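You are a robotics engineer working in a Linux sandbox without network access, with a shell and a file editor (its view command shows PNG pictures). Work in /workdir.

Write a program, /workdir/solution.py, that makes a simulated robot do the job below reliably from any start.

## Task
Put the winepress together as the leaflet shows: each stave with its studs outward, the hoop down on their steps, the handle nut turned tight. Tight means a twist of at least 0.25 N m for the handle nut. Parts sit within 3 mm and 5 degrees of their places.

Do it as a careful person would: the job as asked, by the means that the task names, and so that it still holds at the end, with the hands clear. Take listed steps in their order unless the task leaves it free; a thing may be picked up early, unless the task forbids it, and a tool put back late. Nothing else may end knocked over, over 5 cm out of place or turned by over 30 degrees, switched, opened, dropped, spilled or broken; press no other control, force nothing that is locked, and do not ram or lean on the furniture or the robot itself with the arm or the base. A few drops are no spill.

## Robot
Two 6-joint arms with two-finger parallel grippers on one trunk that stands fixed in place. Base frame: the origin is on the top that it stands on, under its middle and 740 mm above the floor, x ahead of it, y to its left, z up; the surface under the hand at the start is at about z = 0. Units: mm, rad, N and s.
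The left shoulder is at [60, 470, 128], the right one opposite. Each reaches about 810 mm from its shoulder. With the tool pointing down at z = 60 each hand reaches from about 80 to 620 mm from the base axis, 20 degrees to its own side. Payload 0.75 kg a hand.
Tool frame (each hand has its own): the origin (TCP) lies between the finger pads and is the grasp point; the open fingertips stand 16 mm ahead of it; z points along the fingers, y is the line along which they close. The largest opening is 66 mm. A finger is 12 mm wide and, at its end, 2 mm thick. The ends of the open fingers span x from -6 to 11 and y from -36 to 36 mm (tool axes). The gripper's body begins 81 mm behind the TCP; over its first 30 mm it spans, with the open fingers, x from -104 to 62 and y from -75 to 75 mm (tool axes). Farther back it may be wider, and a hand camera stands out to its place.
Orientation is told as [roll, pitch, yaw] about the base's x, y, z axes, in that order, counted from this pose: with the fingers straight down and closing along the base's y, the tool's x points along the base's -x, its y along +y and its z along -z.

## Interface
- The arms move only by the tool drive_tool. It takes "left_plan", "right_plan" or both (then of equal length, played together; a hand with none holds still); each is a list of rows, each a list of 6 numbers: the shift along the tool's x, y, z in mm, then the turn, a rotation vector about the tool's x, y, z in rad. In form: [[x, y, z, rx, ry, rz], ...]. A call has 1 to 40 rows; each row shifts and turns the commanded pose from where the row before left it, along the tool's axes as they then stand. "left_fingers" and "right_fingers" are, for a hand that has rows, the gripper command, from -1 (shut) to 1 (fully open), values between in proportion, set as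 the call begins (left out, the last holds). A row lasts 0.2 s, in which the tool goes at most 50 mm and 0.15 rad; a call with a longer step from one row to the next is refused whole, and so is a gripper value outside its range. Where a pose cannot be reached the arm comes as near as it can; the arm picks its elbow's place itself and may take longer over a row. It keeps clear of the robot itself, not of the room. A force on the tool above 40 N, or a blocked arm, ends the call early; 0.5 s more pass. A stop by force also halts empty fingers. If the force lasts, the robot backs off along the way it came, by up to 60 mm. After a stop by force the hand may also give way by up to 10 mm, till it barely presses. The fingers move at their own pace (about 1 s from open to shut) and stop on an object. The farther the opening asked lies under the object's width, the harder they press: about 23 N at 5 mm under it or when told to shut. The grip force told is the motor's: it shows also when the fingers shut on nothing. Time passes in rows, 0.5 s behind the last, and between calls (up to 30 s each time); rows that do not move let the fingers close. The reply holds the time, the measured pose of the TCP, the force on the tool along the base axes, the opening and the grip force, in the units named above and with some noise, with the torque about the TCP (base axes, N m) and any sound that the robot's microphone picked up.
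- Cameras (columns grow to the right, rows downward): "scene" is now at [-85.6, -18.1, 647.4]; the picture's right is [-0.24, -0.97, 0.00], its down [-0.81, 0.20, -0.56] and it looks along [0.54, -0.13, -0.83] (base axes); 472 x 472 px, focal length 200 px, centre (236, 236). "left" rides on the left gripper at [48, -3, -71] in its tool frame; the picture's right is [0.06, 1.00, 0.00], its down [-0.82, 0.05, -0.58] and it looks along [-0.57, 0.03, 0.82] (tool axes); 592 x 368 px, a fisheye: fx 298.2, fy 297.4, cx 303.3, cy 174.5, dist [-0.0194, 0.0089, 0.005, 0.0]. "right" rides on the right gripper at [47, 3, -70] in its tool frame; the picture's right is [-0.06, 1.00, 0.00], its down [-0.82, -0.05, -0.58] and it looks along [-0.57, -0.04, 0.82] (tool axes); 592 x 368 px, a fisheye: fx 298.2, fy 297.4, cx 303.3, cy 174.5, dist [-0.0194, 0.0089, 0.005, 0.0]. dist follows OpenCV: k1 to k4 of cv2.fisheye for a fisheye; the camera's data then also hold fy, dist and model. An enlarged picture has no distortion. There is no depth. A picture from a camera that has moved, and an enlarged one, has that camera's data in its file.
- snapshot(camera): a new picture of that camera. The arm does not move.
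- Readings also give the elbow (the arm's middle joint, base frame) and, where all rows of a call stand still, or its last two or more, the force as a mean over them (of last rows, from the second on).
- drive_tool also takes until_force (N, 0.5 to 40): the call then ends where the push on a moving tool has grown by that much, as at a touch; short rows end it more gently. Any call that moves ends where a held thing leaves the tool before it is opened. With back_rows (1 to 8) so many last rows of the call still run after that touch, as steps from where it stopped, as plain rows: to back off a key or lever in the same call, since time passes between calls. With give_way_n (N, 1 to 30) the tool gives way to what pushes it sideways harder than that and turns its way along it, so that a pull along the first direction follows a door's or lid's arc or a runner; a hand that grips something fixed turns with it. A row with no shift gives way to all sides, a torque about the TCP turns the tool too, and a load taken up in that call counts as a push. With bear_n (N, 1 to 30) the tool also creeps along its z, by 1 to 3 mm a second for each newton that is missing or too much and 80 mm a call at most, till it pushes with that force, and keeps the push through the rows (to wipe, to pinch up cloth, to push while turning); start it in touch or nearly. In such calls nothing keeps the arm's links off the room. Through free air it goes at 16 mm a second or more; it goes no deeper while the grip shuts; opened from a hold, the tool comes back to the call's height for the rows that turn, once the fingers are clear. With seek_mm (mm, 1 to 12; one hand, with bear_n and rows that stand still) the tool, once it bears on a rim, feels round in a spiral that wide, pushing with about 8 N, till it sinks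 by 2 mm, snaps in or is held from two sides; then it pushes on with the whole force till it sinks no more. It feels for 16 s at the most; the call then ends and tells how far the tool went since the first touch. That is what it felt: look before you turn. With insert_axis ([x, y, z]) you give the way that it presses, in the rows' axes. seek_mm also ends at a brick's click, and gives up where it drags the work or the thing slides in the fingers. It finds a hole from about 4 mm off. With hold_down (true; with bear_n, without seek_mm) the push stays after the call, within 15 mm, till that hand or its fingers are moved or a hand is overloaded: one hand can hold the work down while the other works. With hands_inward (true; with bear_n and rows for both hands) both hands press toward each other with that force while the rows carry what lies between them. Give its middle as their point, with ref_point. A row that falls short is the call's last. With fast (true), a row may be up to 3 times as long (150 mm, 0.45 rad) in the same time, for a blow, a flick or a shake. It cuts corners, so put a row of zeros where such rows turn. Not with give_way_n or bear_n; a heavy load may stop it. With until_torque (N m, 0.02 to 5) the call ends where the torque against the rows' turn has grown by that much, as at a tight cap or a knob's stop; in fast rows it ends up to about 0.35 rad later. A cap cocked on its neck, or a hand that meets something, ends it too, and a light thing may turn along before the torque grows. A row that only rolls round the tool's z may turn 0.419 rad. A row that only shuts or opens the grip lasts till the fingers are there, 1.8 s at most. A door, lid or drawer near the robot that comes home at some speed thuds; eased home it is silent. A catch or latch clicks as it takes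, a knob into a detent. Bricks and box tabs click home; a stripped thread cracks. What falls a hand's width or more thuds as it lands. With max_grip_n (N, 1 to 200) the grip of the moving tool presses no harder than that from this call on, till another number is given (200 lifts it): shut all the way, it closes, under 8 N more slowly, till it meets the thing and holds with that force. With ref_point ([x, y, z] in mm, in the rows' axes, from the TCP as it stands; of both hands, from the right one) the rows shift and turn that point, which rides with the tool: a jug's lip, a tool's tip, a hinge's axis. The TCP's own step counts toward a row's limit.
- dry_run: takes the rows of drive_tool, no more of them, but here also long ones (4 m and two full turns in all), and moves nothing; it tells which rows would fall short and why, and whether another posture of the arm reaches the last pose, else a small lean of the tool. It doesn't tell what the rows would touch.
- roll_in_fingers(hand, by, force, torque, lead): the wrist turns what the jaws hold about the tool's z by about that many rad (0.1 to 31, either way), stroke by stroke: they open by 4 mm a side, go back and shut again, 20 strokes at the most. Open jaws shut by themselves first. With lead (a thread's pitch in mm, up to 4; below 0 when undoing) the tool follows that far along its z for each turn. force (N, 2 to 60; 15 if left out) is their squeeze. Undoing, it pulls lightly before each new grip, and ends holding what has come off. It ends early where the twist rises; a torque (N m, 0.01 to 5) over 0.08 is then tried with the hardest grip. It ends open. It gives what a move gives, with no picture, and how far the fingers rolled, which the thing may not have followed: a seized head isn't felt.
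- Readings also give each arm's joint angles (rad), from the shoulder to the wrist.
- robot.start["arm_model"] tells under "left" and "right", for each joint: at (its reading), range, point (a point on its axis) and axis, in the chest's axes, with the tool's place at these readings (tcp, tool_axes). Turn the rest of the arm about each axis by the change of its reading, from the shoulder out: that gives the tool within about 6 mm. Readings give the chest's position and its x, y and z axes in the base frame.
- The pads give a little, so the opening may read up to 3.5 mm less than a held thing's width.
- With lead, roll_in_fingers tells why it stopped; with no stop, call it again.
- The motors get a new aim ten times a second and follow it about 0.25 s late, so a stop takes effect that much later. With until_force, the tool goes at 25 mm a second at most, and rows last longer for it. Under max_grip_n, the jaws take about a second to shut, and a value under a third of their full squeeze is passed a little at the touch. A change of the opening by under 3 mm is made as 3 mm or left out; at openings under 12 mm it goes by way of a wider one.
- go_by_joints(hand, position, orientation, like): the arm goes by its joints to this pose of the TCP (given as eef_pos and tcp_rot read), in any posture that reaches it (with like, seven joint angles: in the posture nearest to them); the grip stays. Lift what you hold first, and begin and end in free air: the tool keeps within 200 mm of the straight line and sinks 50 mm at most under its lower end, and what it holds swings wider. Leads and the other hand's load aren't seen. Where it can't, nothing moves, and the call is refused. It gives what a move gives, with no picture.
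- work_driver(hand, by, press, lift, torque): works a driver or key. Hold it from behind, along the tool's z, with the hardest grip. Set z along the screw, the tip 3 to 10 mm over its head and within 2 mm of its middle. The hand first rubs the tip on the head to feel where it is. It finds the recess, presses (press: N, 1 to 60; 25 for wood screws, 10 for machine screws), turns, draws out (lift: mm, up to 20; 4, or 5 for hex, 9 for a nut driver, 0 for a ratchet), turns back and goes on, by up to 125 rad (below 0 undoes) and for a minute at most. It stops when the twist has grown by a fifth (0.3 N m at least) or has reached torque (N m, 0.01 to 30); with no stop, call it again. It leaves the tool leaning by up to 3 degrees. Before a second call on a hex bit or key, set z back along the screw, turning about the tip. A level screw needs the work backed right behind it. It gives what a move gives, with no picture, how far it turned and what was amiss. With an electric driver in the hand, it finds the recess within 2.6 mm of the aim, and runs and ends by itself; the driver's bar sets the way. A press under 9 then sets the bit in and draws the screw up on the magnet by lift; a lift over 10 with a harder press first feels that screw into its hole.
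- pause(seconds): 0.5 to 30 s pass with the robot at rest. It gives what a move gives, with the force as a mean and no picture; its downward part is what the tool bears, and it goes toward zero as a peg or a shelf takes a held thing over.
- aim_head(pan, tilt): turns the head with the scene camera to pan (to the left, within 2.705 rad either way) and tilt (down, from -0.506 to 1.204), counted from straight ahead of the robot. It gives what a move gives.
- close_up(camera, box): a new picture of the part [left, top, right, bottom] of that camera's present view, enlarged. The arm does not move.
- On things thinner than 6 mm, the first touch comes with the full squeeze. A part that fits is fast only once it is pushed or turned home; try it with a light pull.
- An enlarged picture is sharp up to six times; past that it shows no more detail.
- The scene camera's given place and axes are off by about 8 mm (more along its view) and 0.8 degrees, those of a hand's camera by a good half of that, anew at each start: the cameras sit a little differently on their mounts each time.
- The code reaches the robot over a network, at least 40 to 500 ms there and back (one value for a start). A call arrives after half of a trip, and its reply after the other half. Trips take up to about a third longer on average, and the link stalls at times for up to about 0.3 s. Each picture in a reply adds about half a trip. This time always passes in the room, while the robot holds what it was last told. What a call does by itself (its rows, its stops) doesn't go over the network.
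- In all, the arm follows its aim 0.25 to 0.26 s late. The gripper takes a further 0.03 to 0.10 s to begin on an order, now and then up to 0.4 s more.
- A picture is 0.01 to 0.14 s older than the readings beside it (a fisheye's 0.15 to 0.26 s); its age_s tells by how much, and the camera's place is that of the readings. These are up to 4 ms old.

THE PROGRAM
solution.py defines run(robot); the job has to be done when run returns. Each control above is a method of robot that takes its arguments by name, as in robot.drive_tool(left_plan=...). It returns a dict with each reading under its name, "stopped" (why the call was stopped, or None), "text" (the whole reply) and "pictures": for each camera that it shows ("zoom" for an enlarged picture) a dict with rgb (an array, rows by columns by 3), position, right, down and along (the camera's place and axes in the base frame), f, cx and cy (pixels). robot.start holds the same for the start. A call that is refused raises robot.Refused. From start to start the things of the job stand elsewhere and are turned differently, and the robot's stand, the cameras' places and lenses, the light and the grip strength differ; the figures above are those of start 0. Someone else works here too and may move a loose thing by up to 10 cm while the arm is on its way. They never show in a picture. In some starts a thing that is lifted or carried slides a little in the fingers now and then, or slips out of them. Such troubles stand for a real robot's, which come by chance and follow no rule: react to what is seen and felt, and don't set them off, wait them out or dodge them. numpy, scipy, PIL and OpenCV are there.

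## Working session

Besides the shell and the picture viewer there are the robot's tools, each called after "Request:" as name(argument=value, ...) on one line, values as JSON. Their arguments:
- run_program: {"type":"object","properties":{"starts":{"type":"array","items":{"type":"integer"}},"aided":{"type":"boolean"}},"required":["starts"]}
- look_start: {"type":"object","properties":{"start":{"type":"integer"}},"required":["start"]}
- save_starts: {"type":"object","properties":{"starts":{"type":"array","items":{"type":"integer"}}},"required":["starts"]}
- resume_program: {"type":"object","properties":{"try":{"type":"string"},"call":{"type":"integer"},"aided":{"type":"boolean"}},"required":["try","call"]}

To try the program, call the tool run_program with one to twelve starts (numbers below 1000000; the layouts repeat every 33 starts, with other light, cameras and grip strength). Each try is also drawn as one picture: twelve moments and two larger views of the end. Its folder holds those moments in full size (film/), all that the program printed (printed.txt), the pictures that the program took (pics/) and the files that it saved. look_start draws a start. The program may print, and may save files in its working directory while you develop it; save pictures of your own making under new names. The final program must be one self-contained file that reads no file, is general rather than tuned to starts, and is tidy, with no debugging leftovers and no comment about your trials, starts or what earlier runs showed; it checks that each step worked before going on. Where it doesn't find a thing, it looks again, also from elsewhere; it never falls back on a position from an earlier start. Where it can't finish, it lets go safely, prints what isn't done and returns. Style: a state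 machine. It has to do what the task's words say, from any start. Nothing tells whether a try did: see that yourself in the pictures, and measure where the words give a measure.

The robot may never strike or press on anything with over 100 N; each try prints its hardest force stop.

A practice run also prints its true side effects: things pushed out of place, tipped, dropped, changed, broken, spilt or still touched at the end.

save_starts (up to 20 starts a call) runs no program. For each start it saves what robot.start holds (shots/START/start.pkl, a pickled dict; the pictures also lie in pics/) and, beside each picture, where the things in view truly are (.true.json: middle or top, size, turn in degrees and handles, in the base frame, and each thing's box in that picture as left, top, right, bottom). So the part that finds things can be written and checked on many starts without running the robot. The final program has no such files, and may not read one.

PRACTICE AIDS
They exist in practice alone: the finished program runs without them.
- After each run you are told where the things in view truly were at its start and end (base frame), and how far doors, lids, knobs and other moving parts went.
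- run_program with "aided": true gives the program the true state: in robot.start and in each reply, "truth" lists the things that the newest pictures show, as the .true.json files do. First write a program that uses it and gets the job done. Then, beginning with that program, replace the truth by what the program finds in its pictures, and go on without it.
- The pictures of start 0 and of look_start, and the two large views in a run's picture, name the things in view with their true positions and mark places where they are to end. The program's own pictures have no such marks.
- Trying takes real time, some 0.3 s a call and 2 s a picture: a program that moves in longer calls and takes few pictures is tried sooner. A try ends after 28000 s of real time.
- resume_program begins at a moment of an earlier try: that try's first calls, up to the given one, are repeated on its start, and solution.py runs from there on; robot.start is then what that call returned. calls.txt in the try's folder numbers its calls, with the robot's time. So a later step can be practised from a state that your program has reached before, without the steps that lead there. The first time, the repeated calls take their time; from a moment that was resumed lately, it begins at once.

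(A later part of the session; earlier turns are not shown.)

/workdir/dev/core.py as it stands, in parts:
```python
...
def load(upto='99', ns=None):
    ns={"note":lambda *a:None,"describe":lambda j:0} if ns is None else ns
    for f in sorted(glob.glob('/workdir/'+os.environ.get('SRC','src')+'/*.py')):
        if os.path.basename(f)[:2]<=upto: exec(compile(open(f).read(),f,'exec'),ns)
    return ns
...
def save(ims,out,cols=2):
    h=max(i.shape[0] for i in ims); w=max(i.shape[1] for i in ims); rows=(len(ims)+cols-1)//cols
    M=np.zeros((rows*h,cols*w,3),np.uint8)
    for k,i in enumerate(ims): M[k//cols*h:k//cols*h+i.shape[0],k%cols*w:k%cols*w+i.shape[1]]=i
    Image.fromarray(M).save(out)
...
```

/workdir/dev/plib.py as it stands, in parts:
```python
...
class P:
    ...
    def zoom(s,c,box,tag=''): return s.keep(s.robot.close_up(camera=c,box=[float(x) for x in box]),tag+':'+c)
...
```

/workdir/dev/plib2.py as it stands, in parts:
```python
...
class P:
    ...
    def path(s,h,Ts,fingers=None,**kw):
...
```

```bash
cd /workdir; python - <<'EOF'
import json,glob,os,numpy as np
from PIL import Image,ImageDraw
def mont(run,ids,out,cols=4,W=320):
    M=Image.new('RGB',(W*cols,W*((len(ids)+cols-1)//cols)))
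    for i,n in enumerate(ids):
        im=Image.open(f'runs/{run}/pics/{n:03d}_zoom.png').convert('RGB'); im.thumbnail((W,W)); ImageDraw.Draw(im).text((3,3),str(n),fill=(255,255,0)); M.paste(im,(i%cols*W,i//cols*W))
    M.save(out)
ids=lambda run,a,b:[n for n in sorted(int(os.path.basename(f).split('_')[0]) for f in glob.glob(f'runs/{run}/pics/*zoom.png')) if a<=n<=b]
A=ids('047_start203',470,610); print(A)
mont('047_start203',A[:8]+A[-12:-4],'tmp/m.png')
B=ids('047_start205',175,235); print(B); mont('047_start205',B[:16],'tmp/m2.png',W=280)
EOF
```

```text
[476, 483, 486, 487, 488, 494, 495, 496, 503, 504, 505, 511, 512, 513, 519, 520, 521, 527, 528, 529, 537, 538, 539, 545, 546, 547, 553, 554, 555, 562, 563, 564, 572, 575, 576, 577, 584, 585, 586, 595, 596, 602, 609]
[175, 182, 193, 194, 195, 196, 197, 198, 199, 200, 205, 209, 214, 217, 218, 224, 231, 235]
```

View /workdir/tmp/m.png

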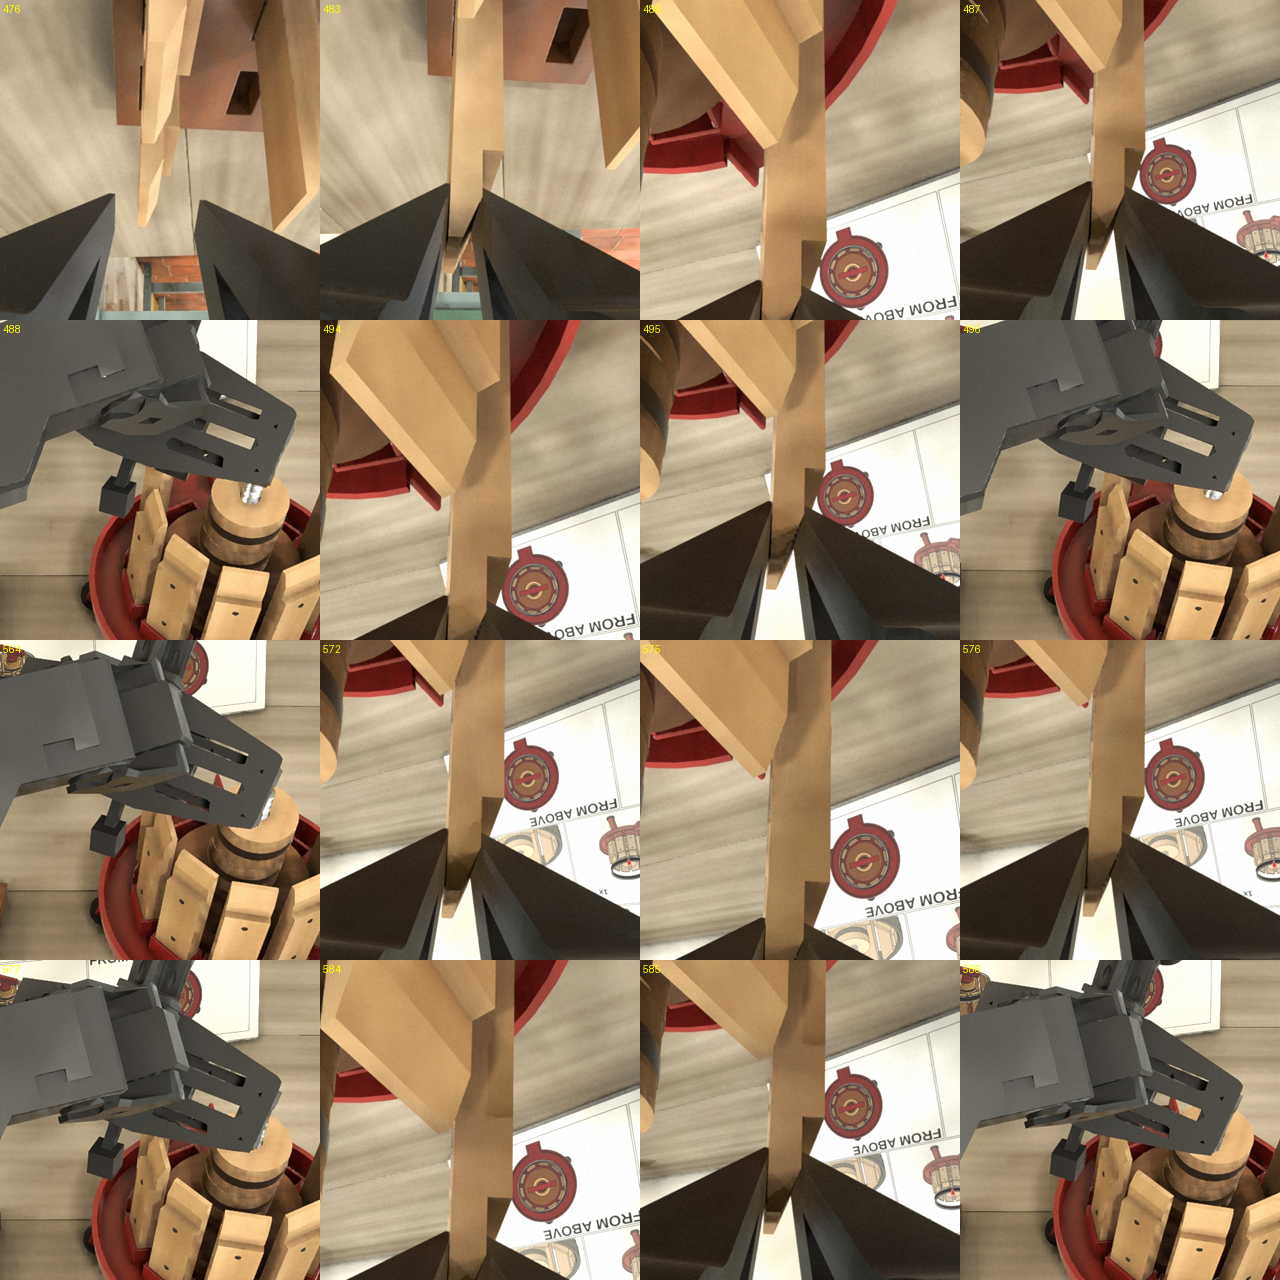

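View /workdir/tmp/m2.png

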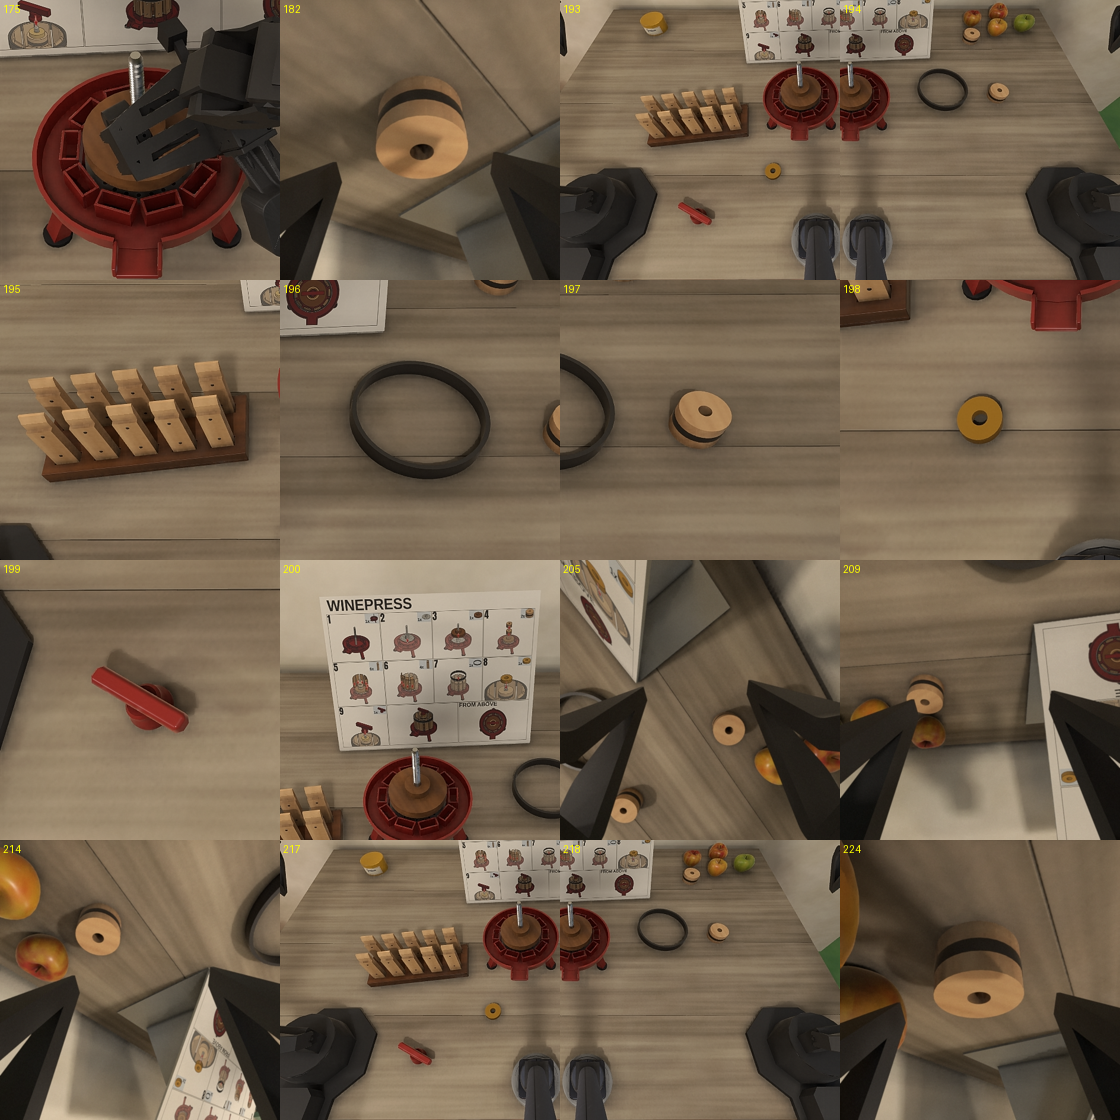

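```bash
cd /workdir; python - <<'EOF'
import json,glob,os,numpy as np
from scipy.spatial.transform import Rotation as R
np.set_printoptions(precision=1,suppress=True,linewidth=170)
def cam(n):
    J=json.load(open(f'runs/047_start203/pics/{n:03d}_zoom.json')); return J
print(cam(487))
for n in [483,486,487,494,495,503,504,511,512,519,520,527,528,537,538,545,546,553,554,562,563,572,575,576,584,585,595]:
    J=cam(n); a=np.array(J['along']); print(n,np.array(J['position']),'along elev %.1f az %.1f'%(np.degrees(np.arcsin(a[2])),np.degrees(np.arctan2(a[1],a[0]))),'right z %.3f'%J['right'][2], J['f'],J['cx'],J['cy'])
EOF
cat src/45_robot.py
```

```text
{'position': [253.0, -55.2, 235.1], 'right': [0.4255, 0.9048, 0.0114], 'down': [0.2705, -0.1392, 0.9526], 'along': [0.8636, -0.4023, -0.304], 'f': 666.2, 'cx': 240.9, 'cy': 460.8, 'age_s': 0.199}
483 [353.5 109.6 184.4] along elev -17.4 az 78.9 right z -0.067 673.6 236.7 466.0
486 [253.  -55.1 235. ] along elev -17.7 az -25.0 right z 0.012 808.0 221.8 670.5
487 [253.  -55.2 235.1] along elev -17.7 az -25.0 right z 0.011 666.2 240.9 460.8
494 [251.1 -53.6 228.8] along elev -17.0 az -24.8 right z 0.017 788.3 233.6 658.2
495 [251.1 -53.6 228.8] along elev -17.0 az -24.8 right z 0.017 666.2 241.0 460.5
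503 [251.2 -52.8 237.1] along elev -20.5 az -24.8 right z 0.002 822.0 223.8 678.5
504 [251.3 -52.8 237.2] along elev -20.5 az -24.8 right z 0.002 675.0 240.7 465.8
511 [252.2 -52.3 238.2] along elev -20.7 az -25.0 right z 0.001 825.6 225.2 680.5
512 [252.2 -52.4 238.2] along elev -20.7 az -25.0 right z 0.001 677.4 240.2 467.4
519 [251.5 -53.2 233.3] along elev -20.7 az -24.5 right z 0.004 807.0 226.6 669.5
520 [251.5 -53.2 233.4] along elev -20.7 az -24.5 right z 0.004 678.1 239.9 467.9
527 [252.  -54.4 237.6] along elev -20.5 az -24.8 right z 0.002 820.5 215.7 678.7
528 [252.  -54.4 237.6] along elev -20.5 az -24.8 right z 0.002 678.5 239.9 468.1
537 [251.  -51.3 236.7] along elev -20.1 az -25.1 right z 0.010 824.1 234.7 678.3
538 [251.  -51.3 236.7] along elev -20.1 az -25.1 right z 0.010 682.3 239.1 470.8
545 [247.6 -52.4 232.3] along elev -16.6 az -25.5 right z 0.003 807.5 213.4 671.4
546 [247.6 -52.4 232.3] along elev -16.6 az -25.5 right z 0.002 681.6 238.4 470.6
553 [245.9 -54.3 223.5] along elev -12.2 az -25.1 right z 0.026 772.6 225.9 650.1
554 [245.9 -54.3 223.5] along elev -12.2 az -25.1 right z 0.025 683.0 235.9 472.2
562 [246.9 -46.  223.5] along elev -12.6 az -26.3 right z 0.011 782.7 248.4 653.4
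563 [247.  -46.1 223.5] along elev -12.6 az -26.3 right z 0.011 687.3 235.6 475.1
572 [245.7 -50.1 233.7] along elev -10.8 az -26.0 right z 0.024 693.4 233.2 479.0
575 [247.3 -48.2 229.1] along elev -10.4 az -26.9 right z 0.009 797.7 228.7 664.0
576 [247.3 -48.2 229.2] along elev -10.4 az -26.9 right z 0.009 689.1 234.7 476.4
584 [247.  -49.4 221.4] along elev -10.5 az -26.6 right z 0.019 769.0 236.5 646.8
585 [247.  -49.4 221.4] along elev -10.5 az -26.6 right z 0.019 688.7 234.8 476.1
595 [220.5 -34.9 223.5] along elev -8.7 az -27.9 right z 0.003 992.5 218.0 679.6
# ---------------------------------------------------------------- the robot

LEAST_STEP = np.array([0.8, 1.0, 1.2, 1.8, 1.8, 2.5]) / 1000
READING_NOISE = np.array([0.1, 0.1, 0.1, 0.0008, 0.0008, 0.0008])
JOINT_NOISE = 0.0006
MOST_BIAS = 0.04
MOST_ROWS = 40
FELL_SHORT = ("now the measured one", "out of reach")


class Setback(Exception):
    """A step did not work out."""


class Link:
    """The robot's controls and its latest readings."""

    def __init__(self, robot):
        self.robot, self.readings, self.rested = robot, robot.start, True

    def move(self, control, **arguments):
        self.readings, self.rested = getattr(self.robot, control)(**arguments), control == "pause"
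        return self.readings["stopped"]

    def rest(self):
        if not self.rested:
            self.move("pause", seconds=0.5)

    def close_up(self, camera, window):
        self.rest()
        return self.robot.close_up(camera=camera, box=[float(edge) for edge in window])["pictures"]["zoom"]


class Camera:
    """A camera's lens, and the colour that the table has in its pictures."""

    def __init__(self, link, name):
        self.link, self.name, self.lens, self.table = link, name, link.readings["pictures"][name], None
        self.size = np.array(self.lens["rgb"].shape[1::-1], float)

    def pixels_of(self, frame, points):
        seen, lens = apply(inverse(frame), np.atleast_2d(points)), self.lens
        aside = np.maximum(np.linalg.norm(seen[:, :2], axis=1), 1e-9)
        angle = np.minimum(np.arctan2(aside, seen[:, 2]), 1.4)
        spread = angle * np.polyval(np.r_[lens["dist"][::-1], 1.0], angle ** 2) if "dist" in lens else np.tan(angle)
        return [lens["cx"], lens["cy"]] + lens["f"] * seen[:, :2] * (spread / aside)[:, None]

    def picture(self, frame, points, border):
        """An enlarged picture of some points, with a border of so many mm round them."""
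        pixels = self.pixels_of(frame, points)
        pixels = np.clip(pixels, 20.0, self.size - 20.0)
        border = max(20.0, border * self.lens["f"] / length(np.mean(points, 0) - frame[:3, 3]))
        middle = (pixels.min(0) + pixels.max(0)) / 2
        half = np.clip(np.ptp(pixels, axis=0) / 2 + border, self.size[0] / 12, 190.0)
        return self.link.close_up(self.name, np.r_[np.maximum(middle - half, 0), np.minimum(middle + half, self.size)])


class Head:
    """The scene camera. Its error is how it truly sits, in its own axes."""

    def __init__(self, link):
        self.link, self.camera, self.error = link, Camera(link, "scene"), np.eye(4)
        self.read_pose = camera_pose(self.camera.lens)

    @property
    def eye(self):
        return self.read_pose @ self.error

    def aim(self, pan, tilt):
        self.link.move("aim_head", pan=pan, tilt=tilt)
        self.read_pose = camera_pose(self.link.close_up("scene", np.r_[0.0, 0.0, self.camera.size]))

    def look(self, points, border, robot_parts):
        picture = self.camera.picture(self.eye, points, border)
        return View(picture, camera_pose(picture) @ self.error, self.camera.table, robot_parts)


class Arm:
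    """An arm with its gripper and camera.

    The true joint angles lie off the readings by fixed offsets. A joint comes to rest off its aim by its sag, and
    short of that by its play. Ways holds the direction in which each joint went last, and bias what is left over.
    """

    def __init__(self, link, name):
        start = link.readings
        self.link, self.name, self.camera = link, name, Camera(link, name)
        self.chain = Chain(start["arm_model"][name], np.array(start["chest position"]))
        self.read_mount = inverse(self.read_pose) @ camera_pose(self.camera.lens)
        self.mount, self.offsets = self.read_mount, np.zeros(6)
        self.command, self.adrift, self.ways, self.bias = self.read_pose, True, np.zeros(6), np.zeros(6)
        self.base = Thing(ARM_BASE, pose(self.chain.shoulder * [1, 1, 0]))
        self.home = self.chain.solve(pose(self.chain.shoulder * [0, 0.96, 0] + [250, 0, 330], TOOL_DOWN))

    def reading(self, name):
        return np.array(self.link.readings[f"{self.name}_{name}"], float)

    @property
    def read_pose(self):
        turn = Rotation.from_euler("xyz", self.reading("tcp_rot")).as_matrix()
        return pose(self.reading("eef_pos"), turn @ TOOL_DOWN)

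    @property
    def angles(self):
        """The true joint angles, from the joints' readings and the finer reading of the tool's pose."""
        read = self.reading("joint angles")[JOINTS]
        slope = self.chain.jacobian(read) / READING_NOISE[:, None]
        error = difference(self.read_pose, self.chain.forward(read)) / READING_NOISE
        return read + np.linalg.solve(slope.T @ slope + np.eye(6) / JOINT_NOISE ** 2, slope.T @ error) + self.offsets

    @property
    def tool(self):
        return self.chain.forward(self.angles)

    @property
    def opening(self):
        return float(self.reading("opening"))

    def can_hold(self, angles):
        """Whether the arm can work in a posture with room to spare in each joint."""
        low, high = self.chain.limits.T
        spare = np.minimum(angles - self.offsets - low, high - angles + self.offsets).min()
        return spare > 0.08 and angles[4] > 0.35 and abs(angles[3]) < 1.7 and angles[2] - self.chain.crook > 0.42

    def reach(self, tool):
        angles = self.chain.solve(tool)
        return angles if angles is not None and self.can_hold(angles) else None

    def posture(self, tool):
        angles = self.chain.solve(tool)
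        if angles is None:
            raise Setback(f"the {self.name} arm cannot reach that far")
        return angles

    def body(self, angles=None, opening=None):
        """The fingers, the palm, the forearm and the upper arm."""
        elbow, wrist, tool, axes = self.chain.links(self.angles if angles is None else angles)
        parts = [Thing(fingers_shape(round(self.opening if opening is None else opening)), tool), Thing(PALM, tool)]
        for start, end in ((elbow, wrist), (self.chain.shoulder, elbow)):
            along = unit(end - start)
            parts.append(Thing(ARM_LINK, pose(start, np.c_[np.cross(axes[1], along), axes[1], along])))
        return parts

    def look(self, points, border):
        self.link.rest()
        eye = self.tool @ self.mount
        return View(self.camera.picture(eye, points, border), eye, self.camera.table, self.body()[:1])

    def slack(self, angles):
        """Where the joints come to rest, counted from their aims. The shoulder's sag and play grow with the reach."""
        _, wrist, tool, _ = self.chain.links(angles)
        reach = length((0.5 * (wrist + tool[:3, 3]) - self.chain.shoulder)[:2])
        sag, play = np.array([[0, 0.037 * reach, 11, 0, 0, 0], [2.7, 0.028 * reach, 4.2, 2.2, 2.2, 2.2]]) / 1000
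        return sag - self.ways * play + self.bias

    def aim_for(self, angles):
        return self.chain.forward(angles - self.offsets - self.slack(angles))

    def lose_track(self):
        """The robot has changed the commanded pose by itself, to about where the tool is."""
        self.adrift, self.ways, self.bias = True, np.array([0.0, 1.0, 1.0, 0.0, 0.0, 0.0]), np.zeros(6)
        self.command = self.aim_for(self.angles)

    def regain_track(self):
        """Commands the present pose outright, in free air."""
        self.command = self.aim_for(self.angles)
        orientation = Rotation.from_matrix(self.command[:3, :3] @ TOOL_DOWN).as_euler("xyz")
        try:
            self.link.move("go_by_joints", hand=self.name, position=self.command[:3, 3].tolist(),
                           orientation=orientation.tolist(), like=self.reading("joint angles").tolist())
            self.adrift = False
        except self.link.robot.Refused:
            pass

    def drive(self, commands, **options):
        """Plays some commanded poses, and tells why the robot stopped, if it did."""
        rows = rows_through(self.command, commands)
        self.command = commands[-1]
        for first in range(0, len(rows), MOST_ROWS):
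            stopped = self.link.move("drive_tool", **{f"{self.name}_plan": rows[first:first + MOST_ROWS]}, **options)
            if stopped or any(words in self.link.readings["text"] for words in FELL_SHORT):
                self.lose_track()
                return stopped or "it fell short"
        return None

    def is_allowed(self, corners):
        """Whether the robot, which keeps clear of its own body, would let the arm go by some joint angles."""
        path = np.linspace([self.angles] + corners[:-1], corners, MOST_ROWS // len(corners) + 1)[1:]
        tools = [self.command] + [self.aim_for(angles) for angles in path.swapaxes(0, 1).reshape(-1, 6)]
        rows = [row_between(start, end) for start, end in zip(tools, tools[1:])]
        return "every row is in reach" in self.link.robot.dry_run(**{f"{self.name}_plan": rows})["text"]

    def follow(self, path, touching=False, **options):
        """Goes through some joint angles, each joint aimed beyond its play. Only a touching move may be stopped."""
        anchor, commands = self.angles, []
        for angles in path:
            moved = np.abs(angles - anchor) > LEAST_STEP
            self.ways, anchor = np.where(moved, np.sign(angles - anchor), self.ways), np.where(moved, angles, anchor)
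            commands.append(self.aim_for(anchor))
        stopped = self.drive(commands, **options)
        if touching:
            return stopped
        if stopped:
            raise Setback(f"the {self.name} arm was stopped: {stopped}")
        self.bias = np.clip(self.bias + self.angles - anchor, -MOST_BIAS, MOST_BIAS)
        return None

    def travel(self, corners):
        """Goes by the joints from corner to corner, easing off at each."""
        if self.adrift:
            self.regain_track()
        path = []
        for start, end in zip([self.angles] + list(corners), corners):
            tools = [self.chain.forward(angles) for angles in np.linspace(start, end, 9)]
            rows = max(max(length(second[:3, 3] - first[:3, 3]) / 32.0, turn_of(first, second) / 0.11)
                       for first, second in zip(tools, tools[1:]))
            path += [start + part * (end - start) for part in eased(8 * rows)]
        self.follow(path)

    def line(self, start, end, pace):
        """The joint angles along a straight line of the tool, at so many mm a row."""
        change = difference(end, start)
        return [self.posture(nudged(start, part * change))
                for part in eased(max(length(change[:3]), 300 * length(change[3:])) / pace)]

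    def glide(self, end, pace=15.0, **options):
        return self.follow(self.line(self.tool, end, pace), **options)

    def settle(self, tool):
        """Corrects the arm until the fingertips are where they should be, or meet something."""
        for _ in range(3):
            error = difference(tool, self.tool, FINGERTIP)
            if length(error[:3]) < 1.3 and length(error[3:]) < 0.008 or length(self.reading("contact_force")) > 23.0:
                break
            self.follow([self.posture(tool)] * 2)

    def relax(self):
        """Stops pressing on whatever the hand touches."""
        self.ways = np.zeros(6)
        self.follow([self.angles] * 2, touching=True)

    def set_fingers(self, opening, **options):
        """Opens or shuts the fingers, and tells how wide they then are."""
        self.drive([self.command] * 2, **{f"{self.name}_fingers": min(2 * opening / WIDEST - 1, 1.0)}, **options)
        return self.opening


def row_between(start, end):
    step = inverse(start) @ end
    return np.r_[step[:3, 3], rotvec(step)].tolist()


def rows_through(start, tools):
    """The rows that take the tool through some poses, with any step that is too long for one row split up."""
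    rows = []
    for end in tools:
        change = difference(end, start)
        count = 1 + int(max(length(change[:3]) / 48.0, length(change[3:]) / 0.145))
        steps = [nudged(start, change * k / count) for k in range(count + 1)]
        rows, start = rows + [row_between(first, second) for first, second in zip(steps, steps[1:])], end
    return rows


def eased(rows):
    """Parts of a whole way that start and end gently, with no step longer than one in so many rows."""
    count = math.ceil(rows) + 3
    speeds = np.minimum(np.minimum(np.arange(count) + 0.5, count - 0.5 - np.arange(count)), 3.0)
    return np.cumsum(speeds) / speeds.sum()
```

```bash
cd /workdir; cmp solution.py runs/047_start209/solution.py && cmp solution.py runs/046_start200/solution.py && echo "same file as both runs"; python dev/lint.py 120; head -16 solution.py; echo ---; grep -nE "open\(|pickle|truth|note\(|/workdir|\.save|imwrite|TODO|debug|trial|earlier run|start [0-9]" solution.py; echo "--- prints:"; grep -n "print(" solution.py
```

```text
same file as both runs
unused top ['run']
unused attrs []
undefined []
"""Puts the winepress together: disc, plate, spacers, staves, hoop, washer and handle nut."""

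import itertools
import math
from collections import Counter
from enum import Enum, auto
from functools import lru_cache, partial

import cv2
import numpy as np
from scipy.ndimage import uniform_filter
from scipy.optimize import least_squares
from scipy.spatial import ConvexHull
from scipy.spatial.transform import Rotation

# ---------------------------------------------------------------- poses
---
--- prints:
2293:            print(f"{self.state.name.lower()}: {trouble}")
2479:                print(f"finish: {trouble}")
2483:        print("Not done: " + ", ".join(undone) if undone else "The winepress is together and its nut is tight.")
```

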